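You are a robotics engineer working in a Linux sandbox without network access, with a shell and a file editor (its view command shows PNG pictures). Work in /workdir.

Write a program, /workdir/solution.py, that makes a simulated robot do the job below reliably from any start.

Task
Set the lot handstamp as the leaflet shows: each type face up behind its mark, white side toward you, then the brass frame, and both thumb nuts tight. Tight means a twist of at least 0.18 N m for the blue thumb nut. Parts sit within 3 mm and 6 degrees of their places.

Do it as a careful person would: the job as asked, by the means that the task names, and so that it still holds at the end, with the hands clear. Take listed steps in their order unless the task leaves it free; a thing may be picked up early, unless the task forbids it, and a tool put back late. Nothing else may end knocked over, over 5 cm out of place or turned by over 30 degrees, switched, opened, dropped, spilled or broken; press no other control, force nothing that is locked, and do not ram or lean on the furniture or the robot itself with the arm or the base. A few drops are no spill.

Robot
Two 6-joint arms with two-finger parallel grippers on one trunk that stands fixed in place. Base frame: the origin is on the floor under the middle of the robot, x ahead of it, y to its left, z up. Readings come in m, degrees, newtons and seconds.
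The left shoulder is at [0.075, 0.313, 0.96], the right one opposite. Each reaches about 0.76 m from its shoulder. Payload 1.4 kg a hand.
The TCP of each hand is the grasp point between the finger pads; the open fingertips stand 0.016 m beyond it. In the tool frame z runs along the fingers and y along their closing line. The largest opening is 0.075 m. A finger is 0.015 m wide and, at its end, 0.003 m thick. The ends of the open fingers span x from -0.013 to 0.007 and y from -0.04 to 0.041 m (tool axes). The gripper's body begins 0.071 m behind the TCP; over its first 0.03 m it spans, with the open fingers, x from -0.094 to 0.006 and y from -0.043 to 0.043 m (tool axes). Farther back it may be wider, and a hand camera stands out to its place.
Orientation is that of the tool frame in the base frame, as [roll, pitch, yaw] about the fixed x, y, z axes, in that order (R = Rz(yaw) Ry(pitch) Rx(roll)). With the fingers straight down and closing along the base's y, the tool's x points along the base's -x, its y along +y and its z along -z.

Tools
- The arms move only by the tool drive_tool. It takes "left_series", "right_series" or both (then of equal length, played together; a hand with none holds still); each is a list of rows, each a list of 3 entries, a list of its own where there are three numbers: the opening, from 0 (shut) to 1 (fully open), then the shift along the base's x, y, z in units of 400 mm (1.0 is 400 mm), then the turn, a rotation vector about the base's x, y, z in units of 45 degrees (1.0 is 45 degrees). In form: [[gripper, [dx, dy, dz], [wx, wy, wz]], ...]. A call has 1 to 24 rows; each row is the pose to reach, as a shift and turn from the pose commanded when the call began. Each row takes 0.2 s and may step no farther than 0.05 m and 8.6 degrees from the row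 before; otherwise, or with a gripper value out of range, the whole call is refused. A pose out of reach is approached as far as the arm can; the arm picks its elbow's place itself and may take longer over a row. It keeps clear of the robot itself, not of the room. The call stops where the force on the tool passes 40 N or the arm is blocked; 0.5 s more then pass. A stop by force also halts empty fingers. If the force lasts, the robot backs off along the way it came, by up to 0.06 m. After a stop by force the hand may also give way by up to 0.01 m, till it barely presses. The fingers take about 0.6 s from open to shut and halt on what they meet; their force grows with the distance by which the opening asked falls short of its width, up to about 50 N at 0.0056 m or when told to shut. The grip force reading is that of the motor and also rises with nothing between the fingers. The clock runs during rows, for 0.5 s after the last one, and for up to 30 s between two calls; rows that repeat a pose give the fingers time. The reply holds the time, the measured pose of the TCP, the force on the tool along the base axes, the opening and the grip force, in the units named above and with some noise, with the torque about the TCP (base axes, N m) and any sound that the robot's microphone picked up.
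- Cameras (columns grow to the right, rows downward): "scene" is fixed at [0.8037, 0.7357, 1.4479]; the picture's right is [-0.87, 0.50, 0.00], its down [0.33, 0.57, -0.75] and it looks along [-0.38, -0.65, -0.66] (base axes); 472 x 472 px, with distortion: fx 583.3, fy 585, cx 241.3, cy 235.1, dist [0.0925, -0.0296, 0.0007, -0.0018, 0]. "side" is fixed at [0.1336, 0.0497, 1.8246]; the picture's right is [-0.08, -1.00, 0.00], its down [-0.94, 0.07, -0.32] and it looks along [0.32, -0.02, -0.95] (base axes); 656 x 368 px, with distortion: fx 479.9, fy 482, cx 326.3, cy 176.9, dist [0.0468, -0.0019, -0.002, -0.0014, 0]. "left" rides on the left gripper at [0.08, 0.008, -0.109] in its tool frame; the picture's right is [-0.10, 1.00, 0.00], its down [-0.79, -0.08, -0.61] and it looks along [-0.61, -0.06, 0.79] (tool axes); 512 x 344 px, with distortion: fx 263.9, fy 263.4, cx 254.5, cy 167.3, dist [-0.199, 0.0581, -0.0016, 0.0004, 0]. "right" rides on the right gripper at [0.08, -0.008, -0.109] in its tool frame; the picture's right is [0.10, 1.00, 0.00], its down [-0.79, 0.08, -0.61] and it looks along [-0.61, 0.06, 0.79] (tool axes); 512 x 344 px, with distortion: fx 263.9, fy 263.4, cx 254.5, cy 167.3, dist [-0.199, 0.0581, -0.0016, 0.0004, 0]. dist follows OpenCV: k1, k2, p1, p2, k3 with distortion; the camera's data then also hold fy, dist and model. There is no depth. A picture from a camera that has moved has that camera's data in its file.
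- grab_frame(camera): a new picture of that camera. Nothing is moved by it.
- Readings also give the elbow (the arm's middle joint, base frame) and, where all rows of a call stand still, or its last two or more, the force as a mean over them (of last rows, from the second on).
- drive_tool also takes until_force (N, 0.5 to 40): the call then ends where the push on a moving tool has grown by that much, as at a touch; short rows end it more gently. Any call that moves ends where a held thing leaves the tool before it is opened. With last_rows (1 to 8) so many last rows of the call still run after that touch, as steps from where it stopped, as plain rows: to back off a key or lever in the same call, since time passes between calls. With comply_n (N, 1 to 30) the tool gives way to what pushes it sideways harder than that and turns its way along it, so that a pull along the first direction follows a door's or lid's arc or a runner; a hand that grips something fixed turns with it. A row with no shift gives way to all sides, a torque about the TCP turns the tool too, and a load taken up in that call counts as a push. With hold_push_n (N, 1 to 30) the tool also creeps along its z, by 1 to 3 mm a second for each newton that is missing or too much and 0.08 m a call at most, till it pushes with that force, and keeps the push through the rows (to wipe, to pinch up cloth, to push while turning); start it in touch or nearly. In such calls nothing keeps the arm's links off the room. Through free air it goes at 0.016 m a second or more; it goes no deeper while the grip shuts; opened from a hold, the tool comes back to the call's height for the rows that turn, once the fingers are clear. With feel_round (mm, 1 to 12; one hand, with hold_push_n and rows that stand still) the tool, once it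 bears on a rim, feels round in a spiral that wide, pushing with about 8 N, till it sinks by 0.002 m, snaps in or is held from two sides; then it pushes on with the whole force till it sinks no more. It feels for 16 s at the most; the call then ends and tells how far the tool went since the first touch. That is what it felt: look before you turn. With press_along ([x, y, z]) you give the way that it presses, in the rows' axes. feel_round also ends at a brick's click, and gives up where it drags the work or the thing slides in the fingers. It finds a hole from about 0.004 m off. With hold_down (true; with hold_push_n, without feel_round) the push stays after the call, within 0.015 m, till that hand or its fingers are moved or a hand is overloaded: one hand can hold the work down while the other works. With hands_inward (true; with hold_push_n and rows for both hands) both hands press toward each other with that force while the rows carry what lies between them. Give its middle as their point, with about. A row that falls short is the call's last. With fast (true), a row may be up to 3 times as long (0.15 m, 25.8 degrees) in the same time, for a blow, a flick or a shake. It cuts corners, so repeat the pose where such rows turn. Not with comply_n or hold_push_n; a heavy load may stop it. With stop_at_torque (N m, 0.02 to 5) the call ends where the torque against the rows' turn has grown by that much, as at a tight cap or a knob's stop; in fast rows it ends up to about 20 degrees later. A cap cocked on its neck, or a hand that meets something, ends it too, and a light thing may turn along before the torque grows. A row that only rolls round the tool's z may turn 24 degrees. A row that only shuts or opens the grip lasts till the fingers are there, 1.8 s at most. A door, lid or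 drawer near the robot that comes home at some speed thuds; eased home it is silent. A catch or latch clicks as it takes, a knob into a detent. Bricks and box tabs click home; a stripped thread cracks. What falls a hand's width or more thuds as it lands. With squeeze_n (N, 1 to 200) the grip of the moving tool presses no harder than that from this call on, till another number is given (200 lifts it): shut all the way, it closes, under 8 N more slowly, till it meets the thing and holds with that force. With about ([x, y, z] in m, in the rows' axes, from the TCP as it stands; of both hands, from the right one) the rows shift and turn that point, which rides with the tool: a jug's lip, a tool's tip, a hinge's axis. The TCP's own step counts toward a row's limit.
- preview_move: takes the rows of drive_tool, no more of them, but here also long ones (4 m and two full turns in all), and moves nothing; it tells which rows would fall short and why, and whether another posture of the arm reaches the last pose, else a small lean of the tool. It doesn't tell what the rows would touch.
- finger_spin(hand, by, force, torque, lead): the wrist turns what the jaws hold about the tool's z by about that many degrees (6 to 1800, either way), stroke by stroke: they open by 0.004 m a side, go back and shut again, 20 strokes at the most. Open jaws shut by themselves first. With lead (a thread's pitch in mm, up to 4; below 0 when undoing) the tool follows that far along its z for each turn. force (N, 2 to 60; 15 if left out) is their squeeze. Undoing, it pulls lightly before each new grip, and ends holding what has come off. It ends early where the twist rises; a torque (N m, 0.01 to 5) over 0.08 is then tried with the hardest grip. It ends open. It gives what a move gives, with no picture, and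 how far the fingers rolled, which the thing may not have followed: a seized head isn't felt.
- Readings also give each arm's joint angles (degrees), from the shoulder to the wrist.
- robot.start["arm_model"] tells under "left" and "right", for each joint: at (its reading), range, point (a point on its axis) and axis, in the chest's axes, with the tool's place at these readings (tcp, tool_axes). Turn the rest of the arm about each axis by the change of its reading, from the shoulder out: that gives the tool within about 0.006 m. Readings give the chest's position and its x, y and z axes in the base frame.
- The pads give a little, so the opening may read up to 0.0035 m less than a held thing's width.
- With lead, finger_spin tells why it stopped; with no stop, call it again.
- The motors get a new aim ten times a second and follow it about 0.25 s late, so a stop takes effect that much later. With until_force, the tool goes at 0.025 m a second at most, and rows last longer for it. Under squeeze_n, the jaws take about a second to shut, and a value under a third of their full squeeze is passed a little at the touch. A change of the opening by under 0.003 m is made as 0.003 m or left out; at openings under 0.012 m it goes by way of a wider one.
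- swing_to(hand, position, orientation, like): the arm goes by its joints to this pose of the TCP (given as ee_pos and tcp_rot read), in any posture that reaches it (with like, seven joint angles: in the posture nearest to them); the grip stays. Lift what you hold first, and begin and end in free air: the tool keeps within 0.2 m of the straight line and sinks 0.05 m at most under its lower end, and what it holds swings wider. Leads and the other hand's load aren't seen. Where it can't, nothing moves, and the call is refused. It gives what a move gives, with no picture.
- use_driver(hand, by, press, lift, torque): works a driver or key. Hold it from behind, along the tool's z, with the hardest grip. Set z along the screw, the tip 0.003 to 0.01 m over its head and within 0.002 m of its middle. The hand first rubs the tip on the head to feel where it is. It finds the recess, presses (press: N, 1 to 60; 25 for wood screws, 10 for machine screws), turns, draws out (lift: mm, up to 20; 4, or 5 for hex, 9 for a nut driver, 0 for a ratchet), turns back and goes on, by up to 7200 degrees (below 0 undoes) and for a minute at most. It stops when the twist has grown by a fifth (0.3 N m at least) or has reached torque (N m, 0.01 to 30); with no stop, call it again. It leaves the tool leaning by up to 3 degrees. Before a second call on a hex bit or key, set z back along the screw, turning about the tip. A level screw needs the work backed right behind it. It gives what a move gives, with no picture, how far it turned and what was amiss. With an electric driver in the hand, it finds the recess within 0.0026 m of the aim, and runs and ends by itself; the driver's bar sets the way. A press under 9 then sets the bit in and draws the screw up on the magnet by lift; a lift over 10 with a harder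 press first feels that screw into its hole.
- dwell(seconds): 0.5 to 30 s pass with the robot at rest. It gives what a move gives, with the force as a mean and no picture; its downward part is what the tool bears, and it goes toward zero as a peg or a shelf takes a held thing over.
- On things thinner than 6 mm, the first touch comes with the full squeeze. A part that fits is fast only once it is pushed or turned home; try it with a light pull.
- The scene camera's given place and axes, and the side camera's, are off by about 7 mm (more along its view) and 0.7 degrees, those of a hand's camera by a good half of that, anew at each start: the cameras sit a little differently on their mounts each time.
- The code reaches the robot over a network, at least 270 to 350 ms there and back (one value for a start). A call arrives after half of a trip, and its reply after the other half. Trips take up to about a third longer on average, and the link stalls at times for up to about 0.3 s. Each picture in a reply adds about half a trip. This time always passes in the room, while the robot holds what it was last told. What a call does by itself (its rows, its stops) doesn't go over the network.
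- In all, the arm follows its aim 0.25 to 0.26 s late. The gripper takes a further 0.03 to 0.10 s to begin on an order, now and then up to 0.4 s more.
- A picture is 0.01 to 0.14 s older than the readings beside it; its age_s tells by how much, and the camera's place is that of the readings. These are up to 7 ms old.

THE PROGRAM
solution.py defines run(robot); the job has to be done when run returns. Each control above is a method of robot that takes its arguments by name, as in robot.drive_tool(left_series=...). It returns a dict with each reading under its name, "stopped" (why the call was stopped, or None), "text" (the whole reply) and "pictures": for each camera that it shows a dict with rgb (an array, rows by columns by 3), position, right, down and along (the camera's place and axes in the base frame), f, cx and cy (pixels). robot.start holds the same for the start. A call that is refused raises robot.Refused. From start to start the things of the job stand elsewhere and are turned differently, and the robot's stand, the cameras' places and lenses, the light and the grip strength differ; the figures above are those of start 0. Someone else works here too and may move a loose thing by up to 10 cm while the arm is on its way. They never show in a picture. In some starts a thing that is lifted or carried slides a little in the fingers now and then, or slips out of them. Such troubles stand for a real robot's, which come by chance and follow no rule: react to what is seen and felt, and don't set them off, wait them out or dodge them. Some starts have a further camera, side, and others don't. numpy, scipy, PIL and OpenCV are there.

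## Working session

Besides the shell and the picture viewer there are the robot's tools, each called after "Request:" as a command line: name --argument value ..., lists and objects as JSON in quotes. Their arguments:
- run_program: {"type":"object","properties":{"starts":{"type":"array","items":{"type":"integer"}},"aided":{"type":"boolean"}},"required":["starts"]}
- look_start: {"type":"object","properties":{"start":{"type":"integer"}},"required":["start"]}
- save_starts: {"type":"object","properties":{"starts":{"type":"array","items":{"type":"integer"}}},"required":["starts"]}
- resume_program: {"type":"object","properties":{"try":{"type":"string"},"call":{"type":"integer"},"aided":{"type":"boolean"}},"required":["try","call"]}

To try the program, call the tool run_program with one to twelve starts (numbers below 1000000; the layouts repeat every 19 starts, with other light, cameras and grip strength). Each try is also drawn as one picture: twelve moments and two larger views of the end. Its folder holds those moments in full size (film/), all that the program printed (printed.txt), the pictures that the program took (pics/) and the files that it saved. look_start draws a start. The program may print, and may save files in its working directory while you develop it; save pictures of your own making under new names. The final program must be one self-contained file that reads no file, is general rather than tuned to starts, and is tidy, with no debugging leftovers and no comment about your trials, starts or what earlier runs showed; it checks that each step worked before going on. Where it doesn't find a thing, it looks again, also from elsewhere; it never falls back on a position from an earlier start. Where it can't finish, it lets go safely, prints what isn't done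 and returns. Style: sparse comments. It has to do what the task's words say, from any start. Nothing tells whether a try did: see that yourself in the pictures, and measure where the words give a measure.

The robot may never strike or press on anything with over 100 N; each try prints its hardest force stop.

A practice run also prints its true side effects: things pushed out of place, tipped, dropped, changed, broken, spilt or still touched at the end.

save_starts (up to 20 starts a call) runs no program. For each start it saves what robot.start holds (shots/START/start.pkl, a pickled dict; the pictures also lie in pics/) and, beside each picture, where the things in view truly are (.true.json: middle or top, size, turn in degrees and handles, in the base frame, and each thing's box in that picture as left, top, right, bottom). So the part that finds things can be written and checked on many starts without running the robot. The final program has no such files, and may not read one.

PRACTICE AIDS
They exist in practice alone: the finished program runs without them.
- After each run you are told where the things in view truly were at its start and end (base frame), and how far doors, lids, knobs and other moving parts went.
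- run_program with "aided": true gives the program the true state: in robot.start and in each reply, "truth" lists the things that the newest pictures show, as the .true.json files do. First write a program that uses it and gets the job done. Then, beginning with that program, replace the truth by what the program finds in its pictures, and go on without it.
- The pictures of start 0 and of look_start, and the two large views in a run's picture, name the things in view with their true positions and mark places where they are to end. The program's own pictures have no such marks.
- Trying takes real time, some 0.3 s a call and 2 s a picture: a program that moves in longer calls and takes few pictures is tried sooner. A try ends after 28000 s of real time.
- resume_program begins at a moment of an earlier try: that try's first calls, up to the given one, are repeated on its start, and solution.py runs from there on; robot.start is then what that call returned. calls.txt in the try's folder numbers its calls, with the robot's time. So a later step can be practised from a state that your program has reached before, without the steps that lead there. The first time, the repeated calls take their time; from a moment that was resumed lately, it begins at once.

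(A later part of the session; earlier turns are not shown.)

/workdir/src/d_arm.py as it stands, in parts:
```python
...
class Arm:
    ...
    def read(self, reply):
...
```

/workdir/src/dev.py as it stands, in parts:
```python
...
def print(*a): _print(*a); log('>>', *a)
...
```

```bash
cd /workdir; sed -n 413,590p src/g_job.py; cat src/dev.py
```

```text
    def spread_line(self):
        """Shares the slot's play out, so that no type is left far from its mark."""
        for _ in range(4):
            offsets = self.offsets(self.line)
            if None in offsets:
                raise Trouble('the line does not read right')
            worst = max(offsets, key=abs)
            if abs(worst) < 2:
                return
            body = sorted(self.line, key=lambda b: worst * b.T[1, 3])[2]
            obstacles, grips = self.obstacles(*self.line), [g for g in grips_for('type') if g.seats]
            tools = shifted(body.T, 2 * Z) @ np.array([g.tool for g in grips])
            cost, arm, tool = min(((cost + grip.cost + room_cost(arm, obstacles, tool, grip), arm, tool) for arm in self.arms
                                   for cost, grip, tool in zip(reach_costs(arm, tools), grips, tools)), key=by_first)
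            if np.isinf(cost):
                raise Trouble('no way to shift the types')
            self.use(arm)
            self.travel(arm, shifted(tool, Z * 30), 30)
            self.look(arm)
            arm.settle(tool, 1.2)
            arm.set_opening(0, squeeze_n=10)
            arm.slide(shifted(arm.tool, -8 * np.sign(worst) * Y), 2, may_stop=True)
            arm.set_opening(26)
            arm.slide(shifted(arm.tool, Z * 35))
        raise Trouble('a type stays too far from its mark')

    def start_nut(self, stud):
        goal = pose((0, stud, STUD_TOP))
        arm = self.fetch(NUT, shifted(self.block.T @ goal, -4 * Z))
        nut = arm.held
        self.ease_down(arm, goal, [(0, -2.6)])
        self.release(arm, 16)
        nut.T, nut.doubt, nut.seated = shifted(self.block.T @ goal, Z * -3.8), spread((0.7, 0.7, 1), 0.3), True
        self.nuts[stud] = nut
        arm.slide(shifted(arm.tool, Z * 30))

    def strokes_for(self, centre):
        """The arm, tilt and yaws of the longest stroke that can be made round a stud."""
        obstacles = self.obstacles(self.block, self.frame, *self.nuts.values())
        yaws, best = np.arange(-180, 181, 10), (0, None)
        for arm, tilt in itertools.product(self.arms, (0, 10, 20, 30, 40, -10, -20, -30)):
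            tools = pose(centre) @ np.array([nut_grip(yaw, tilt) for yaw in yaws])
            good = reach_costs(arm, tools) < 2.5
            good[good] = clearance(arm, obstacles, tools[good], NUT_OPENING) > 2
            for run in (list(run) for ok, run in itertools.groupby(yaws, dict(zip(yaws, good)).get) if ok):
                run = run[max(len(run) - 18, 0) // 2:][:18]
                merit = run[-1] - run[0] - abs(tilt) / 2 + 15 * (arm is self.active)
                if len(run) > 2:
                    best = max(best, (merit, arm, tilt, run[-1], run[0]), key=by_first)
        if best[1] is None:
            raise Trouble('no room to turn a nut')
        return best[1:]

    def fit_nut(self, stud):
        """Starts a nut on a stud, runs it down with light strokes and tightens it."""
        def seat():
            return carried(self.block.T, np.array([[0, stud, NUT_SEAT]]))[0]

        def at(yaw):
            return pose(np.r_[seat()[:2], nut.T[2, 3]]) @ nut_grip(yaw, tilt)

        def sweep(begin, end):
            return arm.joints_for(np.array([at(yaw) for yaw in np.linspace(begin, end, abs(end - begin) // 7 + 2)]))[0]

        def twist():
            return arm.reply[arm.side + '_wrist_torque'][2]

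        def give_up(why):
            self.forget(self.nuts.pop(stud))
            raise Trouble('the nut ' + why)

        def gauge():
            for _ in range(3):
                nut.doubt = spread((0.5, 0.5, 1), 0.2)
                self.look(arm)
                sight, miss = unit(nut.T[:3, 3] + NUT_THICK * Z - self.view.place), seat() - nut.T[:3, 3]
                if self.found.get(nut, (0, 0))[1] > 0.45 and norm(miss[:2]) < 5:
                    nut.T = shifted(nut.T, sight * (miss[:2] @ sight[:2]) / (sight[:2] @ sight[:2] + 0.03))
                    return nut.T[2, 3] - seat()[2]
            give_up('is not on its stud')

        def stroke():
            """A light stroke: how far it went, and whether the nut held it back."""
            arm.set_opening(0, 1, may_stop=True, squeeze_n=10)
            whole = arm.follow(sweep(first, last), may_stop=True, stop_at_torque=0.1)
            if whole:
                idle.append(twist())
            end = min(range(first, last - 1, -2), key=lambda yaw: norm(gap(arm.tool, at(yaw))[3:]))
            arm.set_opening(NUT_OPENING, 1)
            nut.T = shifted(nut.T, -Z * np.clip(nut.T[2, 3] - seat()[2], 0, (first - end) / 360 * THREAD))
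            arm.follow(sweep(end, first))
            return first - end, not whole or idle[-1] > np.median(idle) + 0.1

        def hard_stroke():
            """A short stroke with the hardest grip; gives the twist that the nut bore."""
            arm.set_opening(0, 1, may_stop=True, squeeze_n=200)
            felt = [0]
            for yaw in range(first - 3, max(last, first - 36) - 1, -3):
                arm.send(np.tile(arm.aim_for(at(yaw)), (2, 1)), 0, may_stop=True)
                felt.append(twist() - np.median(idle))
                if felt[-1] > TWISTS[0] or arm.opening < 22 or norm(gap(arm.tool, at(yaw))[:2]) > 5:
                    break
            arm.set_opening(NUT_OPENING, 1)
            arm.follow(sweep(yaw, first))
            return max(felt)

        def tighten():
            for enough in TWISTS:
                felt = hard_stroke()
                if felt > enough or felt < 0.15:
                    break
            return felt > enough

        if stud not in self.nuts:
            self.start_nut(stud)
        nut = self.nuts[stud]
        arm, tilt, first, last = self.strokes_for(seat())
        self.use(arm)
        self.travel(arm, shifted(at(first), Z * 30), NUT_OPENING)
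        gauge()
        arm.settle(at(first), 1.2)
        idle, turned, gauged = [0], 0, [(0, gauge())]
        while turned < 12 * 360:
            angle, snug = stroke()
            turned += max(angle, 30)
            if snug or turned > gauged[-1][0] + 330:
                gauged.append((turned, gauge()))
                height = gauged[-1][1]
                stalled = [turned - then for then, was in gauged if was < height + 0.5][0]
                if height < 2.2 + 0.3 * self.whim and (snug or stalled > 330) and tighten():
                    self.tight.add(stud)
                    arm.slide(shifted(arm.tool, Z * 35))
                    return
                if height > 4 and stalled > 900:
                    give_up('does not take the thread')
        raise Trouble('the nut does not get tight')

    def inspect(self):
        """A last look at the line between the nuts."""
        if any(offset is None or abs(offset) > 3 for offset in self.offsets(self.line)):
            raise Trouble('the line does not read right')
        self.inspected = True

    def do(self):
        self.persist(self.survey, tries=1)
        self.set_line()
        self.persist(self.set_frame)
        self.persist(self.spread_line, tries=3)
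        for stud in (STUD_Y, -STUD_Y):
            self.persist(self.fit_nut, stud)
        self.persist(self.inspect, tries=3)

    def leave(self):
        arm = self.active
        if arm:
                self.persist(self.clear_hand)
            if arm.held:
                arm.slide(shifted(arm.tool, -Z * arm.tool[2, 3]), may_stop=True, until_force=6)
                self.release(arm, 14)
            self.persist(self.park, arm)

    def undone(self):
        missing = ['type ' + glyph for glyph in LINE[::self.side][len(self.line):]]
        missing += [FRAME] * (self.frame is None) + ['a tight thumb nut'] * (2 - len(self.tight))
        return missing or ['the last check'] * (not self.inspected)


def run(robot):
    job = Job(robot)
    for stage in (job.do, job.leave):
        try:
            stage()
        except Exception as trouble:
            print('Stopped:', trouble)
    print('Not done: ' + ', '.join(job.undone()) if job.undone() else 'The handstamp is set.')

# ---- development harness
import pickle, time, sys, traceback, io
np.set_printoptions(precision=1, suppress=True, linewidth=170)
NAMES = {'letter l': 'L', 'letter o': 'O', 'letter t': 'T', 'letter e': 'E', 'letter f': 'F', 'figure one': '1', 'figure two': '2', 'figure three': '3', 'figure four': '4', 'figure five': '5', 'figure seven': '7', 'figure nine': '9'}
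def s6(g): return '[%.1f %.1f %.1f | %.1f %.1f %.1f]' % (*g[:3], *(g[3:] / DEG))
def sp(T): return s6(gap(T, pose()))
TRACE = []
def log(*a): TRACE.append(' '.join(map(str, a)))
_print = print
def print(*a): _print(*a); log('>>', *a)
class Proxy:
    def __init__(s, r): s.r = r; s.n = 0; s.start = r.start; s.Refused = r.Refused; s.log = []; s.last = r.start
    def __getattr__(s, k):
        f = getattr(s.r, k)
        def g(**kw):
            s.n += 1; out = f(**kw); s.last = out
            s.log.append((k, kw, {a: b for a, b in out.items() if a != 'pictures'}))
            if out.get('stopped'): log('   STOP', out['stopped'])
            for l in out.get('text', '').split('\n'):
                if 'sound' in l or 'thud' in l or 'click' in l or 'crack' in l: log('   SOUND', l)
            return out
        return g
def resume(robot, f):
    class U(pickle.Unpickler):
        def find_class(s, m, n): return globals()[n] if n in globals() and isinstance(globals()[n], type) else super().find_class(m, n)
    j, Dev.n = U(open('/workdir/runs/' + f, 'rb')).load(); j.robot = robot; j.grudges = collections.Counter()
    for a in j.arms: a.robot = robot
    return j
def fz(a): return 'F%s M%s o%.1f f%.0f' % (a.reply[a.side + '_contact_force'], a.reply[a.side + '_wrist_torque'], a.opening, a.reply[a.side + '_finger_force'])
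def gs(g):
    R = g.tool[:3, :3]; return 'y%d t%d c%.1f' % (round(np.degrees(np.arctan2(-R[0, 1], R[1, 1]))), round(np.degrees(np.arccos(-R[2, 2]))), g.cost)
def short(x):
    if isinstance(x, Arm): return x.side
    if isinstance(x, Body): return x.name + sp(x.T)
    if isinstance(x, Grip): return gs(x)
    if isinstance(x, np.ndarray): return sp(x) if x.shape == (4, 4) else str(x)
    if isinstance(x, (list, tuple)): return '(' + ' '.join(map(short, x)) + ')' if len(x) < 9 else '...'
    if isinstance(x, float): return '%.1f' % x
    return str(x)
def origin(start):
    things = start['truth']; things = things['things'] if isinstance(things, dict) else things
    c = np.array([t['centre'][:2] for t in things if t['name'].endswith('type')]) * 1000
    best = max(((x, y) for x in (428, 478, 528) for y in range(-100, 101, 50)), key=lambda o: (norm(c[:, None] - o - RACK_PLACES, axis=-1) < 3).sum())
    return np.array((*best, 722.))
class Dev(Job):
    n = 0; org = None
    def look(self, arm):
        before = arm.tool; self.edges = None; g0 = arm.anchor
        pre = dict(marks=self.block.print_edges, bodies=[(b.name, b.T.copy(), b.doubt.copy(), b.holder is not None, b.seated) for b in self.bodies], tool=before, doubt=arm.camera_doubt(), mount=arm.mount, opening=arm.opening, side=arm.side, tint=arm.tint, grip=arm.grip, reading=arm.reading)
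        try: super().look(arm); ok = True
        except Unseen: ok = False
        v = self.view; Dev.n += 1
        im = cv2.resize((255 * (v.rgb[:, :, ::-1] / 255) ** .7).astype(np.uint8), None, fx=2, fy=2, interpolation=cv2.INTER_CUBIC)
        if self.edges is not None and len(self.edges):
            e = self.edges; o, w, p, r = e.measure(v, np.array([b.T for b in e.bodies]), 2)
            for u, good in zip(v.project(p), abs(o) < 1): cv2.circle(im, tuple((((u + .5) * 2 - .5) * 16).astype(int)), 8, (0, 255, 0) if good else (255, 0, 255), -1, cv2.LINE_AA, 4)
        cv2.imwrite('k%03d.jpg' % Dev.n, im[::-1, ::-1], [cv2.IMWRITE_JPEG_QUALITY, 85])
        pre.update(pic=dict(rgb=v.rgb, f=v.focal[0], fy=v.focal[1], cx=v.centre[0], cy=v.centre[1], dist=v.dist), T=v.T, after=[b.T.copy() for b in self.bodies], truth=self.robot.last.get('truth'))
        pickle.dump(pre, open('k%03d.pkl' % Dev.n, 'wb'))
        slid = gap(pose(-10 * Z) @ arm.anchor @ inv(pose(-10 * Z) @ g0), pose()) if arm.held else None
        tr = ''; things = self.robot.last.get('truth') or []
        if isinstance(things, dict): things = things.get('things', [])
        if things and self.org is None: self.org = origin(self.robot.start)
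        if things and arm.held:
            b = arm.held; pts = carried(b.T, b.outline); mid = carried(b.T, ((b.outline.min(0) + b.outline.max(0)) / 2)[None])[0]
            c = [t for t in things if t['name'].split()[-1] == b.kind]
            if c:
                t = min(c, key=lambda t: norm(np.array(t['centre']) * 1000 - self.org - mid))
                tr = ' TRUE%s y%.0f t%.0f/%.0f' % (np.array(t['centre']) * 1000 - self.org - mid, (t['yaw'] + 90 - yaw_of(b.T) + 90) % 180 - 90, t.get('tilt', -1), np.degrees(np.arccos(min(b.T[2, 2], 1))))
        log('    k%03d %s t%.0f %.2f%s' % (Dev.n, arm.side[0], arm.reply['clock'], self.share, '' if ok else ' FAILED'), s6(gap(arm.tool, before)), ' '.join('%s:%d/%d' % (b.name.split()[-1], 100 * f[1], f[0]) for b, f in self.found.items() if b.kind != 'fixed' and norm(b.T[:3, 3] - arm.tool[:3, 3]) < 90 or b is self.block),
            ('held ' + sp(arm.held.T) + (' SLID ' + s6(slid) if norm(slid[:3]) > 1.5 or norm(slid[3:]) > 3 * DEG else '')) if arm.held else '', tr)
        if not ok: raise Unseen('unseen')
    def take_stock(self, arm, *a):
        before = list(self.bodies); super().take_stock(arm, *a)
        gone = [b for b in before if b not in self.bodies and (b.name != UNREAD or not b.standing_type)]; new = [b for b in self.bodies if b not in before]
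        if gone or new: log('   stock', *['-' + short(b) for b in gone], *['+' + short(b) + '!' * int(b.sure) for b in new])
    def work(self, arm, *a):
        super().work(arm, *a); log('     work', sp(inv(self.block.T) @ arm.held.T), fz(arm))
    def ck(self, name):
        r = self.robot; self.robot = None; v = self.view; self.view = self.edges = None
        for a in self.arms: a.robot = None; a.reply = {k: x for k, x in a.reply.items() if k != 'pictures'}
        pickle.dump((self, Dev.n), open(name + '.ck', 'wb')); self.robot = r; self.view = v
        for a in self.arms: a.robot = r
        log('checkpoint', name, 'call', r.n)
    def persist(self, step, *a, **k):
        self.ck('c%d' % self.robot.n); t = time.process_time()
        def wrapped(*b):
            try: return step(*b)
            except Trouble: raise
            except Exception: print(traceback.format_exc()); raise
        try: return super().persist(wrapped, *a, **k)
        finally: log('done', step.__name__, 'clock %.0f cpu %.0f' % (max(a.reply['clock'] for a in self.arms), time.process_time() - t)); open('trace.txt', 'w').write('\n'.join(TRACE))
def traced(cls, name, show=False):
    f = getattr(cls, name)
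    @functools.wraps(f)
    def g(self, *a, **k):
        if not show: log(' ', name, *map(short, a))
        out = f(self, *a, **k)
        if show: log(' ', name, *map(short, a), '->', short(out))
        return out
    setattr(Dev, name, g)
for _n in ('pick', 'put', 'view_from', 'clear_hand', 'move_aside', 'check_line'): traced(Job, _n)
for _n in ('offset', 'strokes_for'): traced(Job, _n, True)
_tremble, _send = Arm.tremble, Arm.send
def tremble(self, tools, forces=(0, 0, 0), *a, **k):
    out = _tremble(self, tools, forces, *a, **k)
    if self.held and len(tools) > 2: log('     tremble', 'push' if np.any(forces) else '', sp(self.held.T), fz(self))
    return out
def send(self, aims, openings, may_stop=False, **k):
    out = _send(self, aims, openings, may_stop, **k)
    if may_stop: log('     send', len(aims), sp(self.tool @ inv(pose(axes=DOWN))), fz(self))
    return out
_settle = Arm.settle
def settle(self, goal, within, *a):
    try: _settle(self, goal, within, *a)
    finally:
        if np.abs(gap(goal, self.tool)[:3]).max() > within + 0.5: log('     settle', within, s6(gap(goal, self.tool)), fz(self))
Arm.tremble, Arm.send, Arm.settle = tremble, send, settle
def run(robot):
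    p = Proxy(robot)
    try: main(p)
    except Exception: print(traceback.format_exc())
    open('trace.txt', 'w').write('\n'.join(TRACE))
    pickle.dump(p.log, open('log.pkl', 'wb'))
def finish(job, stage):
    for stage in (stage, job.leave):
        try: stage()
        except (Trouble, job.robot.Refused) as trouble: print('Stopped:', trouble)
    print('Not done: ' + ', '.join(job.undone()) if job.undone() else 'The handstamp is set.')
def main(robot):
    job = Dev(robot); finish(job, job.do)
import types as _t
_m = sys.modules['devmod'] = _t.ModuleType('devmod')
for _k, _v in list(globals().items()):
    if isinstance(_v, type) and _v.__module__ == __name__: _v.__module__ = 'devmod'; setattr(_m, _k, _v)
```

```bash
cd /workdir; cat tmp/fin.py; python tmp/fin.py 049; sed -n 1,130p src/b_model.py
```

```text
import sys,glob,re
for f in sorted(glob.glob('runs/%s*/trace.txt'%sys.argv[1])):
    out=[];cur={}
    for l in open(f):
        m=re.match(r'  offset type (.).*-> (.*)',l)
        if m and m[2]!='None': cur[m[1]]=float(m[2])
        if l.startswith('done') and l.split()[1] in('check_line','spread_line','inspect'):
            out.append(l.split()[1][:4]+' '+' '.join('%4.1f'%cur.get(g,9) for g in 'LOT47293'))
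    s=open(f).read(); print(f[5:17],' | '.join(out[-3:]), len(re.findall('view_from',s.split('done set_frame')[-1].split('done spread')[0])))
049_start152 chec  0.5 -0.4 -0.8 -1.2 -1.6 -2.3 -2.6 -1.6 | spre  0.4 -0.2 -0.6 -1.3 -1.3 -1.0 -1.4 -1.7 | insp  0.0 -0.5 -0.9 -1.2 -1.3 -1.4 -1.9 -2.1 2
049_start153 chec  0.1  2.4  2.1  1.7  1.6  0.9  0.7  0.2 | spre -0.1  1.6  1.3  0.9  0.7  0.3 -0.3 -0.3 | insp -0.1  1.5  1.1  0.6  0.3  0.0 -0.7 -1.0 1
049_start155 chec  0.1 -0.5 -0.8 -1.2 -1.7 -2.2 -2.7 -2.4 | spre  2.0  1.4  1.3  0.6  1.2  0.8  0.4  0.0 | insp  1.6  1.2  1.3  1.0  1.1  0.6  0.3 -0.1 5
049_start163 chec  0.5  2.8  2.1  1.5  1.6  0.9  0.5  0.0 | spre  0.0  1.7  1.3  1.0  0.5  0.3  0.0 -0.7 | insp  0.3 -0.3  0.8  0.2  0.0 -0.5 -0.6 -1.2 1
049_start164 chec  2.9  2.3  2.0  1.4  1.4  0.7  0.4  0.0 | spre  0.1 -0.4 -0.7 -1.4 -0.1 -0.4 -0.8 -1.2 | insp -0.2 -0.3 -0.5 -1.1 -0.5 -0.7 -1.3 -1.7 2
049_start165 chec  0.4 -0.2 -0.7 -1.0 -1.3 -1.9 -2.2 -2.9 | spre  1.7  1.3  0.9  0.6  0.4 -0.1 -0.4 -0.4 | insp  0.7  0.3  1.1  0.8  0.4 -0.3 -0.4 -0.6 2
049_start166 chec  0.2 -0.2 -0.7 -1.1 -1.2 -1.8 -2.0 -2.5 | spre  1.8  1.5  1.1  0.9  0.9  0.7  0.2 -0.1 | insp  1.4  1.1  1.0  0.6  0.6  0.2 -0.5 -0.9 3
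049_start168 chec -0.0 -0.6 -0.9 -1.5 -1.5 -2.4 -2.6 -2.7 | spre  1.8  1.4  1.1  0.5  0.4  0.1 -0.3 -0.6 | insp  1.3  1.4  0.8  0.5  0.2 -0.1 -0.5 -0.8 5
# ------------------------------------------------------------------- model

LINE = 'LOT47293'
PITCH, TYPE_WIDTH, SLOT_END = 14.2, 13.8, 56.8
SLOT_FLOOR, BLOCK_TOP, STUD_TOP, STUD_Y = 16.0, 25.0, 43.0, 94.0
TYPE_TOP, FACE, FRAME_THICK, NUT_THICK = 33.5, 34.7, 8.0, 13.0
TABLE = -12.0
RACKS = [(-45, 1), (17, 1), (-45, -1)]
RACK_PLACES = np.array([(x, side * y) for x, side in RACKS for y in (173, 217, 261, 305)], float)
LEVELS = (0, TABLE, 12, SLOT_FLOOR, BLOCK_TOP, BLOCK_TOP + FRAME_THICK)
NUT, FRAME, UNREAD = 'thumb nut', 'brass frame', 'type ?'

# Strokes of the type faces, as (y, x) pairs.
GLYPHS = {
    'L': [[(-4.3, 5.6), (-4.3, -5.8), (4.1, -5.8)]],
    'O': [[(-2.2, 5.8), (2.2, 5.8), (4.3, 3.5), (4.3, -3.5), (2.2, -5.8), (-2.2, -5.8), (-4.3, -3.5),
           (-4.3, 3.5), (-2.2, 5.8)]],
    'T': [[(-4.1, 5.8), (4.1, 5.8)], [(0, 5.8), (0, -5.6)]],
    'E': [[(4.1, 5.8), (-4.3, 5.8), (-4.3, -5.8), (4.1, -5.8)], [(-4.3, 0.2), (1.8, 0.2)]],
    'F': [[(4.1, 5.8), (-4.3, 5.8), (-4.3, -5.6)], [(-4.3, 0.2), (1.8, 0.2)]],
    '1': [[(-3.1, 3.1), (0, 5.8), (0, -5.8)], [(-3.2, -5.8), (3.2, -5.8)]],
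    '2': [[(-4.3, 3.5), (-2.2, 5.8), (2.2, 5.8), (4.3, 3.5), (4.3, 1.5), (-4.3, -5.8), (4.1, -5.8)]],
    '3': [[(-4.1, 5.8), (4.3, 5.8), (-0.4, 0.9), (2.4, 0.7), (4.3, -1.3), (4.3, -3.5), (2.2, -5.8), (-4.1, -5.8)]],
    '4': [[(2.2, -5.6), (2.2, 5.8), (-4.3, -2.2), (4.2, -2.2)]],
    '5': [[(4.1, 5.8), (-4.3, 5.8), (-4.3, 0.9), (2.2, 0.9), (4.3, -1.2), (4.3, -3.5), (2.2, -5.8), (-4.1, -5.8)]],
    '7': [[(-4.1, 5.8), (4.3, 5.8), (-1.7, -5.6)]],
    '9': [[(4.3, -0.6), (-2.2, -0.6), (-4.3, 1.4), (-4.3, 3.5), (-2.2, 5.8), (2.2, 5.8), (4.3, 3.5), (4.3, -2.3),
           (1.8, -5.8), (-2.6, -5.8)]],
}

# Rough colours of upward faces and of flanks.
COLOURS = {
    'table': [(200, 175, 100), (200, 175, 100)], 'board': [(175, 167, 142), (135, 120, 85)],
    'type': [(36, 38, 42), (28, 30, 33)], 'label': [(200, 200, 195), (200, 200, 195)],
    'red': [(200, 70, 45), (150, 45, 30)], 'metal': [(150, 155, 162), (125, 120, 95)],
    'wood': [(135, 100, 72), (115, 84, 55)], 'rail': [(160, 128, 95), (115, 88, 62)],
    'cradle': [(68, 76, 86), (25, 27, 30)], 'paper': [(215, 215, 212), (200, 202, 198)],
    'brass': [(140, 108, 22), (125, 85, 12)], 'nut': [(32, 64, 150), (26, 53, 125)],
    'hole': [(12, 24, 60), (12, 24, 60)], 'unsure': [(85, 92, 100), (85, 92, 100)],
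}
MATERIALS = list(COLOURS)
TABLE_TOP, UNSURE, METAL, BLACK, RED = map(MATERIALS.index, ('table', 'unsure', 'metal', 'type', 'red'))
LOG_COLOURS = np.log(np.array(list(COLOURS.values()), float))
CORNERS = np.array(list(itertools.product((-1, 1), repeat=3)), float)
BOX_EDGES = np.array([(i, j) for i in range(8) for j in range(i) if bin(i ^ j).count('1') == 1])


def box(xs, ys, zs, material='unsure', T=np.eye(4)):
    """A box from its spans; a single number stands for a span of plus and minus that."""
    spans = np.array([(-s, s) if np.isscalar(s) else s for s in (xs, ys, zs)], float)
    return T @ pose(spans.mean(1)), np.abs(np.diff(spans)[:, 0]) / 2, MATERIALS.index(material)


def prism(radius, sides, zs, material, place=(0, 0, 0)):
    return [box(radius, radius * np.tan(np.pi / sides), zs, material, yawed(place, a))
            for a in np.arange(0, 180, 360 / sides)]


class Boxes:
    def __init__(self, boxes):
        self.T, self.half, self.material = (np.array(column) for column in zip(*boxes))

    def __len__(self):
        return len(self.T)

    def placed(self, T):
        return list(zip(T @ self.T, self.half, self.material))

    def around(self, point, reach):
        """The boxes near a point, and those that are large."""
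        near = norm(np.maximum(np.abs(self.origins(point)) - self.half, 0), axis=1) < reach
        keep = near | (self.half.max(1) > 130)
        return Boxes(zip(self.T[keep], self.half[keep], self.material[keep]))

    def local(self, vectors):
        axes = self.T[:, :3, :3].transpose(1, 0, 2).reshape(3, -1).astype(np.float32)
        return (vectors.astype(np.float32) @ axes).reshape(len(vectors), len(self), 3)

    def origins(self, point):
        return np.einsum('mji,mj->mi', self.T[:, :3, :3], point - self.T[:, :3, 3]).astype(np.float32)

    def cast(self, origin, rays):
        """Range, box and outward normal of what each ray meets first."""
        d = self.local(rays)
        rate = 1 / np.where(np.abs(d) < 1e-9, np.float32(1e-9), d)
        middle, reach = -self.origins(origin) * rate, np.abs(rate) * self.half.astype(np.float32)
        lo, hi = middle - reach, middle + reach
        enter = np.maximum(np.maximum(lo[..., 0], lo[..., 1]), lo[..., 2])
        leave = np.minimum(np.minimum(hi[..., 0], hi[..., 1]), hi[..., 2])
        enter = np.where((enter <= leave) & (enter > 0), enter, np.inf)
        each, first = np.arange(len(rays)), enter.argmin(1)
        axis = lo[each, first].argmax(1)
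        return enter[each, first], first, -self.T[first, :3, axis] * np.sign(d[each, first, axis])[:, None]

    def distance(self, points):
        """Signed distance from each point to the nearest box."""
        d = np.abs(self.local(points) + self.origins(np.zeros(3))) - self.half.astype(np.float32)
        deepest = np.maximum(np.maximum(d[..., 0], d[..., 1]), d[..., 2])
        d = np.maximum(d, 0) ** 2
        return (np.sqrt(d[..., 0] + d[..., 1] + d[..., 2]) + np.minimum(deepest, 0)).min(1)

    def tops(self, points):
        """Height of the highest of these upright boxes under or over each point."""
        inside = (np.abs(self.local(points) + self.origins(np.zeros(3))) < self.half)[..., :2].all(-1)
        return np.where(inside, self.T[:, 2, 3] + self.half[:, 2], -np.inf).max(1)

    def skin(self, spacing):
        """Points on the outside, their outward normals as long as their areas, and their materials."""
        rows = []
        for T, half, material in zip(self.T, self.half, self.material):
            counts = np.ceil(2 * half / spacing)
            axes = [(2 * np.arange(n) + 1 - n) * h / n for n, h in zip(counts, half)]
            for k, s in itertools.product(range(3), (-1, 1)):
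                points = carried(T, np.array(list(itertools.product(*axes[:k], [s * half[k]], *axes[k + 1:]))))
                normal = s * T[:3, k] * np.prod(np.delete(2 * half / counts, k))
                rows += [(*point, *normal, material) for point in points]
        rows = np.array(rows)
        rows = rows[self.distance(rows[:, :3] + 0.1 * unit(rows[:, 3:6])) > 0.05]
        return rows[:, :3], rows[:, 3:6], rows[:, 6].astype(int)


class Body:
    """A rigid thing: how it looks, what it fills, and where it is believed to be."""

    def __init__(self, name, kind, looks, solid, T, doubt):
        self.name, self.kind = name, kind
        self.looks, self.solid = Boxes(looks), Boxes(solid)
        self.T, self.doubt = T, doubt
        self.holder = None
        self.seated = self.sure = False
```

```bash
cd /workdir; cat > tmp/fin2.py <<'E'
import sys,glob,re
for f in sorted(glob.glob('runs/%s*/trace.txt'%sys.argv[1])):
    print(f[5:17]); cur={}; on=False; lines=open(f).read().split('\n')
    last=max([i for i,l in enumerate(lines) if l.startswith('done add_type')] or [0])
    for l in lines[last:]:
        m=re.match(r'  offset type (.).*-> (.*)',l)
        if m: 
            if m[2]!='None': cur[m[1]]=float(m[2])
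        elif cur and (len(cur)==8 or l.startswith('done')):
            print('    '+' '.join('%4.1f'%cur.get(g,9) for g in 'LOT47293')); cur={}
        if l.startswith('done') and 'add_type' not in l: print('  ',l)
E
python tmp/fin2.py 049 | grep -v "fit_nut\|park\|clear_hand" | head -90
```

```text
049_start152
     0.5 -0.4 -0.8 -1.2 -1.6 -2.3 -2.6 -1.6
   done check_line clock 536 cpu 2
   done set_frame clock 652 cpu 6
     0.4 -0.3 -0.7 -1.0 -1.3 -1.8 -2.2 -1.9
     0.4 -0.2 -0.6 -1.3 -1.3 -1.0 -1.4 -1.7
   done spread_line clock 680 cpu 5
     0.0 -0.5 -0.9 -1.2 -1.3 -1.4 -1.9 -2.1
   done inspect clock 1518 cpu 2
049_start153
     0.1  2.4  2.1  1.7  1.6  0.9  0.7  0.2
   done check_line clock 623 cpu 2
   done set_frame clock 732 cpu 6
    -0.1  1.6  1.3  0.9  0.7  0.3 -0.3 -0.3
   done spread_line clock 736 cpu 2
    -0.1  1.5  1.1  0.6  0.3  0.0 -0.7 -1.0
   done inspect clock 1556 cpu 2
049_start155
     0.1 -0.5 -0.8 -1.2 -1.7 -2.2 -2.7 -2.4
   done check_line clock 602 cpu 2
   done set_frame clock 731 cpu 7
     2.9  2.4  1.9  1.5  1.4  0.7  0.4 -0.0
     2.4  2.1  1.7  1.0  1.2  0.9  0.5  0.2
     2.0  1.4  1.3  0.6  1.2  0.8  0.4  0.0
   done spread_line clock 790 cpu 8
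     1.6  1.2  1.3  1.0  1.1  0.6  0.3 -0.1
   done inspect clock 1576 cpu 3
049_start163
     0.5  2.8  2.1  1.5  1.6  0.9  0.5  0.0
   done check_line clock 924 cpu 2
   done set_frame clock 1013 cpu 5
     0.0  1.7  1.3  1.0  0.5  0.3  0.0 -0.7
   done spread_line clock 1017 cpu 2
     0.3 -0.3  0.8  0.2  0.0 -0.5 -0.6 -1.2
   done inspect clock 1878 cpu 3
049_start164
     2.9  2.3  2.0  1.4  1.4  0.7  0.4  0.0
   done check_line clock 1073 cpu 2
   done set_frame clock 1205 cpu 5
     0.2 -0.4 -0.7 -1.3 -1.4 -1.6 -2.0 -2.3
     0.1 -0.4 -0.7 -1.4 -0.1 -0.4 -0.8 -1.2
   done spread_line clock 1244 cpu 5
    -0.2 -0.3 -0.5 -1.1 -0.5 -0.7 -1.3 -1.7
   done inspect clock 2014 cpu 2
049_start165
     0.4 -0.2 -0.7 -1.0 -1.3 -1.9 -2.2 -2.9
   done check_line clock 787 cpu 2
   done set_frame clock 964 cpu 7
     1.7  1.3  0.9  0.6  0.4 -0.1 -0.4 -0.4
   done spread_line clock 973 cpu 2
     0.7  0.3  1.1  0.8  0.4 -0.3 -0.4 -0.6
   done inspect clock 1981 cpu 4
049_start166
     0.2 -0.2 -0.7 -1.1 -1.2 -1.8 -2.0 -2.5
   done check_line clock 675 cpu 2
   done set_frame clock 873 cpu 12
     2.4  2.1  1.7  1.3  1.0  0.6  0.2  0.0
     1.8  1.5  1.1  0.9  0.9  0.7  0.2 -0.1
   done spread_line clock 904 cpu 5
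     1.4  1.1  1.0  0.6  0.6  0.2 -0.5 -0.9
   done inspect clock 1787 cpu 3
049_start168
    -0.0 -0.6 -0.9 -1.5 -1.5 -2.4 -2.6 -2.7
   done check_line clock 660 cpu 2
   done set_frame clock 769 cpu 6
     1.8  1.4  1.1  0.5  0.4  0.1 -0.3 -0.6
   done spread_line clock 789 cpu 5
     1.3  9.0  0.8  0.5  0.2 -0.1 -0.5 -0.8
   done inspect clock 1613 cpu 10
```

```bash
cd /workdir; awk '/done set_frame/{f=1} /done spread_line/{f=0} f' runs/049_start155/trace.txt | grep -v "offset type" | cut -c1-210; cat src/d_arm.py | sed -n 95,300p
```

```text
done set_frame clock 731 cpu 7
checkpoint c338 call 338
  view_from [-0.1 -0.3 46.8] 50
    k111 l t736 0.81 [1.2 1.1 1.0 | -0.0 -0.1 0.0] block:75/124 frame:91/162  
  view_from [  0.2 -40.9  46.7] 50
    k112 l t740 0.80 [0.4 0.9 -0.1 | -0.0 0.1 -0.1] block:71/129  
    k113 l t746 0.79 [-0.3 -0.8 -0.2 | -0.1 0.1 -0.0] block:93/62 2:77/27 L:100/33 7:47/13 O:75/32 T:51/17 frame:96/88 4:71/18  
     send 6 [-0.1 -20.6 55.4 | -7.1 8.2 90.2] F[-0.1, 2.4, 0.2] M[-0.04, -0.04, -0.01] o15.7 f11
  view_from [ 0.4  1.2 46.6] 50
    k114 l t762 0.82 [0.5 0.8 -0.1 | -0.1 -0.1 0.0] block:80/119 frame:89/180  
    k115 l t769 0.82 [-0.6 -1.0 -0.0 | 0.1 0.1 -0.1] block:95/65 2:66/27 L:95/32 7:30/15 O:84/31 T:48/16 frame:91/94 4:62/17  
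     send 6 [-0.1 -20.9 57.0 | -7.6 7.7 90.1] F[-1.7, 1.3, -1.1] M[-0.07, -0.08, -0.02] o15.7 f11
  view_from [ 0.4  1.  46.6] 50
    k116 l t786 0.82 [0.2 1.4 -0.2 | -0.1 -0.2 -0.0] block:80/126 frame:88/179  
  view_from [  0.4 -34.   46.6] 50
    k117 l t790 0.78 [0.1 0.5 0.9 | -0.0 -0.0 0.2] block:79/129  

    def tools_at(self, q):
        return self.base @ self.forward(q)[0]

    def weight_arms(self, q):
        """The lever of the hand's weight about each joint, in m."""
        return -self.forward(q)[1][..., 2, :] / 1000

    def error(self, q):
        """How far the true joint angles lie beyond their readings."""
        offsets, flex, slack = self.errors
        return offsets + flex * self.weight_arms(q) + slack

    @property
    def joints(self):
        return self.reading + self.error(self.reading + self.errors[0])

    @property
    def tool(self):
        return self.tools_at(self.joints)

    def read(self, reply):
        self.reply = reply
        T = pose(np.array(reply[self.side + '_ee_pos']) * 1000,
                 Rotation.from_euler('xyz', reply[self.side + '_tcp_rot'], degrees=True).as_matrix())
        reading = self.inverse(T, np.radians(reply[self.side + '_joint angles'])[JOINTS])[0]
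        moved, self.reading = np.abs(reading - self.reading), reading
        self.opening = reply[self.side + '_opening'] * 1000
        kept = np.r_[np.ones(18), np.exp(-moved / (0.5 * DEG))]
        self.errors[2] *= kept[18:]
        self.doubt = self.doubt * np.outer(kept, kept) + np.diag(
            np.r_[np.zeros(6), 1e-5 * (moved.mean() + 2 * moved), np.zeros(6), (1 - kept[18:] ** 2) * BACKLASH ** 2])
        self.carry()
        return reply

    def carry(self):
        if self.held:
            self.held.T = self.tool @ self.grip

    def sensitivity(self):
        """How the camera's pose changes with what is learnt."""
        T, J = self.forward(self.joints)
        tool = self.base @ T
        camera = tool @ self.mount
        J = lever(camera[:3, 3] - tool[:3, 3]) @ np.kron(np.eye(2), self.base[:3, :3]) @ J
        return np.hstack([lever(camera[:3, 3]), J, J * self.weight_arms(self.joints), J])

    def camera_doubt(self):
        H = self.sensitivity()
        return H @ self.doubt @ H.T + spread(0.15, 0.05)

    def distrust(self):
        self.doubt[6:12, 6:12] += DEG ** 2 * np.eye(6)

    def learn(self, camera, doubt):
        H, before = self.sensitivity(), self.camera_doubt()
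        gain = self.doubt @ H.T @ inv(before)
        for _ in range(2):
            step = gain @ gap(camera, self.tool @ self.mount)
            self.base = pose(step[:3], turn(step[3:6])) @ self.base
            self.errors += step[6:].reshape(3, 6)
        self.doubt = self.doubt - gain @ (before - doubt) @ gain.T

    def picture(self):
        """A picture taken at rest."""
        for _ in range(4):
            picture = self.robot.grab_frame(camera=self.side)['pictures'][self.side]
            if norm(gap(camera_pose(picture) @ inv(self.told_mount), self.forward(self.reading)[0])[:3]) < 2.2:
                break
            self.read(self.robot.dwell(seconds=0.5))
        view = View(picture, self.tool @ self.mount)
        view.hide_hand(self.tool, self.opening)
        return view

    def send(self, aims, openings, may_stop=False, **options):
        """Drives through these joint aims, and tells whether it got to their end."""
        openings = np.broadcast_to(openings, len(aims))
        for first in range(0, len(aims), 24):
            steps = gap(self.forward(aims[first:first + 24])[0], self.forward(self.aim)[0])
            rows = [[float(np.clip(o / FULL_OPENING, 0, 1)), (s[:3] / 400).tolist(), (s[3:] / DEG / 45).tolist()]
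                    for s, o in zip(steps, openings[first:])]
            self.read(self.robot.drive_tool(**{self.side + '_series': rows}, **options))
            self.aim, self.asked = aims[first:first + 24][-1], openings[first:first + 24][-1]
            stopped = self.reply['stopped'] or next((why for sign, why in MISHAPS if sign in self.reply['text']), None)
            if stopped:
                self.aim_anew()
                if not may_stop:
                    raise Trouble(stopped)
                return False
            if self.held and not may_stop and self.opening < self.way.width - 6:
                raise Trouble('the %s has slipped out of the fingers' % self.held.name)
        return True

    def aim_anew(self):
        """Sets the commanded pose, which a stop leaves unknown, to where the arm is."""
        self.sag = np.zeros(6)
        self.aim = self.reading + self.bias(self.reading)
        T = self.forward(self.aim)[0]
        with contextlib.suppress(self.robot.Refused):
            self.read(self.robot.swing_to(hand=self.side, position=(T[:3, 3] / 1000).tolist(),
                                          orientation=Rotation.from_matrix(T[:3, :3]).as_euler('xyz', True).tolist(),
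                                          like=np.insert(self.aim / DEG, 2, 0).tolist()))

    def follow(self, path, opening=None, **options):
        """Follows true joint angles, leading each joint by the lag of its friction."""
        path = path - self.error(path)
        lead = np.clip(self.aim - self.reading - self.bias(self.reading), -PLAY / 2, PLAY / 2)
        aims, last = [], self.reading
        for q in path:
            share = np.clip(np.abs(q - last) / (0.15 * DEG), 0, 1)
            lead = lead + share * (np.sign(q - last) * PLAY / 2 - lead)
            aims.append(q + lead)
            last = q
        aims = self.in_rows(np.array(aims) + self.bias(path))
        return self.send(aims, self.asked if opening is None else opening, **options)

    def bias(self, q, force=(0, 0, 0)):
        """How far the aims must lie beyond these joint angles to bear the load and push with a force."""
        force = (np.asarray(force, float) + Z * self.burden) @ self.base[:3, :3]
        return self.sag + (force[..., None, :] @ self.forward(q)[1][..., :3, :])[..., 0, :] / STIFFNESS

    def unload(self):
        """Leaves the weight of the held thing to what it rests on."""
        aim = self.aim - self.bias(self.reading)
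        self.burden = 0
        self.send(np.linspace(self.aim, aim + self.sag, 5)[1:], self.asked)

    def tremble(self, tools, forces=(0, 0, 0), strength=1.0, fade=8):
        """Goes through tool poses, one to a row, with a tremor that frees the joints of their friction."""
        forces = np.broadcast_to(forces, (len(tools), 3))
        rows = np.minimum(np.arange(len(tools) + fade + 1), len(tools) - 1)
        q = self.inverse(inv(self.base) @ np.array(tools), self.joints)[0]
        aims = (q - self.error(q) + self.bias(q, forces))[rows]
        sizes = np.r_[np.full(len(tools), strength), np.linspace(strength, 0.55, fade), 0]
        return self.send(aims + (sizes * (-1) ** np.arange(len(rows)))[:, None] * TREMBLE, self.asked)

    def poise(self, goal, within=0.6, tries=4):
        """Brings the tool to rest at a pose in free air, as closely as the readings can tell."""
        for _ in range(tries):
            self.tremble([goal] * 2, strength=1.3)
            miss = gap(goal, self.tool)
            self.sag += 0.5 * (self.inverse(inv(self.base) @ goal, self.joints)[0] - self.joints)
            self.sag = np.clip(self.sag, -DEG, DEG)
            if norm(miss[:3] * (1, 1, 0.5)) < within:
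                break
        return miss

    def in_rows(self, aims):
        rows = [self.aim]
        for aim in aims:
            fine = self.forward(np.linspace(rows[-1], aim, 9))[0]
            steps = gap(fine[1:], fine[:-1])
            n = 8 * max(norm(steps[:, :3], axis=1).max() / 45, norm(steps[:, 3:], axis=1).max() / (8 * DEG))
            rows += list(np.linspace(rows[-1], aim, int(n) + 2)[1:])
        return np.array(rows[1:])

    def way_along(self, path):
        """The way from the first joint angles to each, in mm; turns and swings of the joints count too."""
        tools = self.forward(path)[0]
        steps = gap(tools[1:], tools[:-1])
        sizes = norm(steps[:, :3], axis=1), 250 * norm(steps[:, 3:], axis=1), 380 * np.abs(np.diff(path, axis=0))[:, :4].max(1)
        return np.r_[0, np.cumsum(np.max(sizes, 0) + 1e-6)]

    def line(self, start, goal, pace, ease=True):
        """True joint angles along a straight move, about `pace` mm to a row."""
        step = gap(goal, start)
        n = int(self.way_along(self.inverse(inv(self.base) @ np.array([start, goal]), self.joints)[0])[1] / pace) + 1 + ease
        shares = np.arange(1, n + 1) / n
        if ease:
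            shares = np.sin(shares * np.pi / 2)
        return self.inverse(inv(self.base) @ np.array([nudged(start, step * s) for s in shares]), self.joints)[0]

    def paced(self, knots, pace=32):
        """True joint angles along a way through some knots, slow at both ends."""
        fine = np.vstack([np.linspace(a, b, 12, endpoint=False) for a, b in zip(knots, knots[1:])] + [knots[-1:]])
        way = self.way_along(fine)
        ends = np.minimum([0.3 * pace, 0.15 * pace, 0.7 * pace], way[-1] * np.array([0.25, 0.1, 0.3]))
        middle = way[-1] - ends[0] - ends[2]
        stops = np.r_[ends[0] + np.linspace(0, middle, int(middle / pace) + 2), way[-1] - ends[1], way[-1]]
        return np.transpose([np.interp(stops, way, joint) for joint in fine.T])

    def slide(self, goal, pace=20, **options):
        return self.follow(self.line(self.tool, goal, pace), **options)

    def settle(self, goal, within, tries=3):
        """Repeats small moves till the readings put the tool at the goal."""
        miss = 0
        for _ in range(tries):
            if miss > 3:
                self.tremble([goal] * 2, fade=4)
            else:
                self.slide(goal)
            miss = np.abs(gap(goal, self.tool)[:3]).max()
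            if miss < within:
                break
        if miss > 7:
            raise Trouble('something holds the %s hand back' % self.side)

    def aim_for(self, tool):
        q = self.joints_for(tool)[0]
        return q - self.error(q) + self.bias(q)

    def set_opening(self, opening, rows=2, **options):
        return self.send(np.tile(self.aim, (rows, 1)), opening, **options)
```

```bash
cd /workdir; sed -n 150,255p src/b_model.py; cat src/e_plan.py
```

```text
        return self.kind == 'type' and self.T[2, 2] > 0.9

    def poses_alike(self):
        step = {'type': 360, 'frame': 180, 'nut': 30}[self.kind]
        return self.T @ np.array([yawed((0, 0, 0), yaw) for yaw in range(0, 360, step)])

    def attitudes(self):
        """The ways it may lie, as poses over a point of the ground under its middle."""
        turns = [90 * X, -90 * X, 99.3 * Y, -99.3 * Y] if self.kind == 'type' else [0 * X]
        for R in (turn(vector * DEG) for vector in turns):
            points = self.outline @ R.T
            yield pose(-np.r_[(points.min(0) + points.max(0))[:2] / 2, points[:, 2].min()], R)


def make_board():
    looks = [box((-200, 500), (-340, 800), (-50, TABLE), 'table'),
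             box((-75.5, 207), 329, (TABLE, 0), 'board')]
    for s in (-1, 1):
        looks += [box(33.4, (s * 113.2, s * 120.8), (0, 10), 'cradle'),
                  box((85.5, 143.5), (s * 80 - 218, s * 80 - 208), (0, 12), 'rail')]
        looks += [box((k * 26, k * 33.4), (s * 83.3, s * 113.2), (0, 10), 'cradle') for k in (-1, 1)]
        looks += [box((x + s * 12.7, x + s * 17.8), (k * 158, k * 320), (0, 3), 'rail') for x, k in RACKS]
    carton = box((25, 400), (368, 800), (TABLE, 185))
    return Body('board', 'fixed', looks, looks + [carton], pose(), spread(0.01, 0.002))


def make_leaflet():
    sheet = box((0, 3), (-92, 328.5), (0, 297), 'paper', pose((66.5, 0, 2), turn(Y * 15 * DEG)))
    looks = [sheet, box((71.5, 200), (-92, 328.5), (0, 4)), box((65.5, 70.5), (-92, 328.5), (0, 0.7))]
    return Body('leaflet', 'fixed', looks, [sheet, box((110, 205), (-92, 328.5), (0, 170))],
                pose(), spread((0.7, 0.7, 0.3), 0.15))


def make_block():
    top = (SLOT_FLOOR, BLOCK_TOP - 0.2)
    solid = [box(24.5, 111.5, (0, SLOT_FLOOR), 'wood')]
    looks = [box((-22.8, -12.4), 57, (top[1], BLOCK_TOP), 'paper')]
    for s in (-1, 1):
        solid += [box((s * 12.4, s * 24), 110.4, top, 'metal'),
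                  box(12.4, (s * 56.8, s * 110.4), top, 'metal')]
        solid += prism(2.6, 8, (top[1], STUD_TOP), 'unsure', (0, s * STUD_Y, 0))
        looks += [box((s * 12.38, s * 12.4), 56.8, top, 'wood'), box(12.4, (s * 56.78, s * 56.8), top, 'wood')]
    return Body('block', 'fixed', solid + looks, solid, pose(), spread((0.5, 0.5, 0.05), (0.02, 0.02, 0.2)))


def make_type(glyph, T):
    foot = box(12, 6.9, (0, 9), 'type')
    looks = [foot, box(8, 6.9, (9, TYPE_TOP), 'type'), box((-8.15, -8), 6.1, (17.7, 32.4), 'label')]
    if glyph not in GLYPHS:
        looks.append(box(7, 5.4, (TYPE_TOP, 35.3)))
    for stroke in GLYPHS.get(glyph, []):
        for (y0, x0), (y1, x1) in zip(stroke, stroke[1:]):
            looks.append(box((-0.7, np.hypot(x1 - x0, y1 - y0) + 0.7), 0.9, (TYPE_TOP, 35.3), 'red',
                             yawed((x0, y0, 0), np.arctan2(y1 - y0, x1 - x0) / DEG)))
    solid = [foot, box(8, 6.9, (9, TYPE_TOP)), box(7, 5.4, (TYPE_TOP, 35.5))]
    doubt = spread((1.5, 1.5, 0.1), (0.2, 0.2, 3)) if T[2, 2] > 0.9 else spread((1.5, 1.5, 0.7), 3)
    return Body('type ' + glyph, 'type', looks, solid, T, doubt)


def make_frame(T):
    solid = []
    for s in (-1, 1):
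        solid += [box((s * 9, s * 20), 110.4, (0, FRAME_THICK), 'brass'),
                  box(9, (s * 57.3, s * 110.4), (0, FRAME_THICK), 'brass')]
    T = T @ yawed((0, 0, 0), 180 * (T[0, 0] < 0))
    return Body(FRAME, 'frame', solid, solid, T, spread((2, 2, 0.05), (0.1, 0.05, 1.5)))


def make_nut(T):
    solid = prism(13, 12, (3, NUT_THICK), 'nut') + prism(6, 8, (0, 3), 'unsure')
    looks = solid + prism(2.7, 8, (12, NUT_THICK + 0.02), 'hole')
    return Body(NUT, 'nut', looks, solid, T, spread((2, 2, 0.15), (0.3, 0.3, 5)))


# A finger's outline in the tool frame: x, thickness outward from its pad, z.
FINGER_OUTLINES = np.array([
    [(6.1, 24.8, -53.7), (5.9, 7.5, -11.5), (5.6, 2.9, 16.3), (4.2, 0.7, 17.6), (-7.3, 0, 14.5),
     (-44, 1.7, -28.2)],
    [(5.8, 23.1, -49.1), (5.6, 7.5, -11.4), (5.5, 2.6, 16.3), (4.6, 0.1, 16.5), (-8.1, -0.2, 13.8),
     (-43.9, 1.5, -28.4)]])
# Sections across a finger: z, least x, thickness.
FINGER_SECTIONS = np.array([(16, -6.5, 2.7), (-12, -30, 7.5), (-29, -44, 14.5), (-54, -66, 25),
                            (-71, -80, 25)], float)


def finger_points(opening, levels, spacing):
    points = []
    for z in levels:
        back, thick = (np.interp(-z, -FINGER_SECTIONS[:, 0], FINGER_SECTIONS[:, k]) for k in (1, 2))
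        for x in np.linspace(back, 6, int(np.ceil((6 - back) / spacing)) + 1):
            points += [(x, s * (opening / 2 + t), z) for s in (-1, 1) for t in (0, thick)]
    return np.array(points)


@functools.cache
def hand_balls(opening):
    """Centres and radii of balls that cover the hand, with more to spare farther from the tips."""
    tips = finger_points(opening, (16, 12, 8, 4, 0, -5, -10), 5)
    roots = finger_points(opening, (-18, -29, -42, -56), 14)
    palm = np.array(list(itertools.product(np.linspace(-84, -2, 5), np.linspace(-36, 36, 4), (-81, -95))))
    stalk = np.linspace((0, 0, -125), (80, 0, -112), 5)
    wrist = np.linspace((-44, 0, -125), (-44, 0, -240), 5)
    parts = (tips, 0), (roots, 3), (palm, 14), (stalk, 24), (wrist, 44)
    return np.vstack([p for p, _ in parts]), np.concatenate([np.full(len(p), r) for p, r in parts])


# ---------------------------------------------------------------- planning

def grip_pose(tip, yaw, tilt, lean=0):
    """The tool with the middle of its fingertips at `tip`, tilted about its closing line."""
    R = turn(Y * -lean * DEG) @ turn(Z * yaw * DEG) @ turn(Y * -tilt * DEG) @ DOWN
    return pose(np.asarray(tip, float) - 16 * R[:, 2], R)


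def nut_grip(yaw, tilt):
    return grip_pose(turn(Z * yaw * DEG) @ (4 * np.tan(tilt * DEG) - 3, 0, 3 + 0.06 * abs(tilt)), yaw, tilt)


class Grip:
    """A way to hold a thing: the tool in its frame, also as it is set down, its width and a cost."""

    def __init__(self, tool, width, cost, seats=True, down=None):
        self.tool, self.width, self.cost, self.seats = tool, width, cost, seats
        self.down = tool if down is None else down
        self.opening = width + (10 if width > 30 else 14)


@functools.cache
def grips_for(kind):
    grips = []
    if kind == 'type':
        for yaw in (0, 90, 180, -90):
            along, width = turn(Z * yaw * DEG) @ X, 16 if yaw % 180 else TYPE_WIDTH
            for tilt, off in itertools.product((0, *range(-50, -19, 5), -10, 10, *range(20, 51, 5)), (-5.5, -4, -2, 0, 2, 4, 5.5)):
                tip = along * (off + 6 * np.tan(tilt * DEG)) + Z * (20.5 + 0.04 * abs(tilt))
                grips.append(Grip(grip_pose(tip, yaw, tilt), width, (tilt / 22) ** 2 + (off / 4) ** 2, width == 16))
            # A type that lies is held askew and rights itself the last bit as it is set down.
            for tilt, side in itertools.product(range(45, 136, 5), (-1, 1)):
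                tool = grip_pose(side * 0.5 * along + 21 * Z, yaw, side * tilt)
                tipped = pose(2.2 * Z, turn(np.cross(Z, along) * side * 13 * DEG))
                grips.append(Grip(tool, width, 9, False, tipped @ tool))
    elif kind == 'nut':
        for yaw, tilt in itertools.product(range(0, 360, 30), range(-40, 41, 10)):
            grips.append(Grip(nut_grip(yaw, tilt), 26, (tilt / 22) ** 2))
    else:
        # Far away the frame is only reached with the hand leaning across it.
        for yaw, tilt, lean in itertools.product((90, -90), range(-30, 31, 10), (0, 7, 10, 13, 16, 18, 20)):
            low = 2.5 + 0.05 * abs(tilt)
            tool = grip_pose(Z * (low - 0.22 * lean), yaw, tilt, lean)
            tool = shifted(tool, Z * max(-11.2 - carried(tool, finger_points(50, [16], 20))[:, 2].min(), 0))
            grips.append(Grip(tool, 40, (tilt / 22) ** 2 + lean / 3, lean == 0, grip_pose(Z * low, yaw, tilt)))
    return grips


def clearance(arm, obstacles, tools, opening, load=None):
    """Least distance between the obstacles and the hand, with what it carries, at each tool pose."""
    centres, radii = hand_balls(round(opening))
    if load is not None:
        centres, radii = np.vstack([centres, load]), np.r_[radii, np.zeros(len(load))]
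    least = []
    for T in tools:
        near = obstacles.around(T[:3, 3] - 30 * T[:3, 2], 140)
        least.append(min((near.distance(carried(T, centres)) - radii).min(), near.distance(arm.motor_rims(T)).min() - 4))
    return np.array(least)


def reach_costs(arm, tools):
    """How near the arm's limits each tool pose lies; infinite where it can't be come down to."""
    cost = np.full(tools.shape[:-2], np.inf)
    downward = tools[..., 2, 2] < -0.6
    if downward.any():
        room = arm.joints_for(np.array([tools[downward], shifted(tools[downward], Z * 45)]))[1].min(0)
        cost[downward] = np.interp(room, (8, 18, 25, 32, 40), (12, 4.5, 2, 0.7, 0), left=np.inf)
    return cost


def room_cost(arm, obstacles, tool, grip, seating=False):
    """How tightly the hand fits at a tool pose; infinite where it doesn't."""
    openings = [grip.width - 1] if seating else [grip.width, grip.opening]
    free = np.array([clearance(arm, obstacles, [tool], opening)[0] for opening in openings])
    least = 1.5 if seating and grip.width < 20 else 0.4
    return np.inf if free.min() < least else 4 * np.mean(np.maximum(1 - free / 3.75, 0) ** 2)
```

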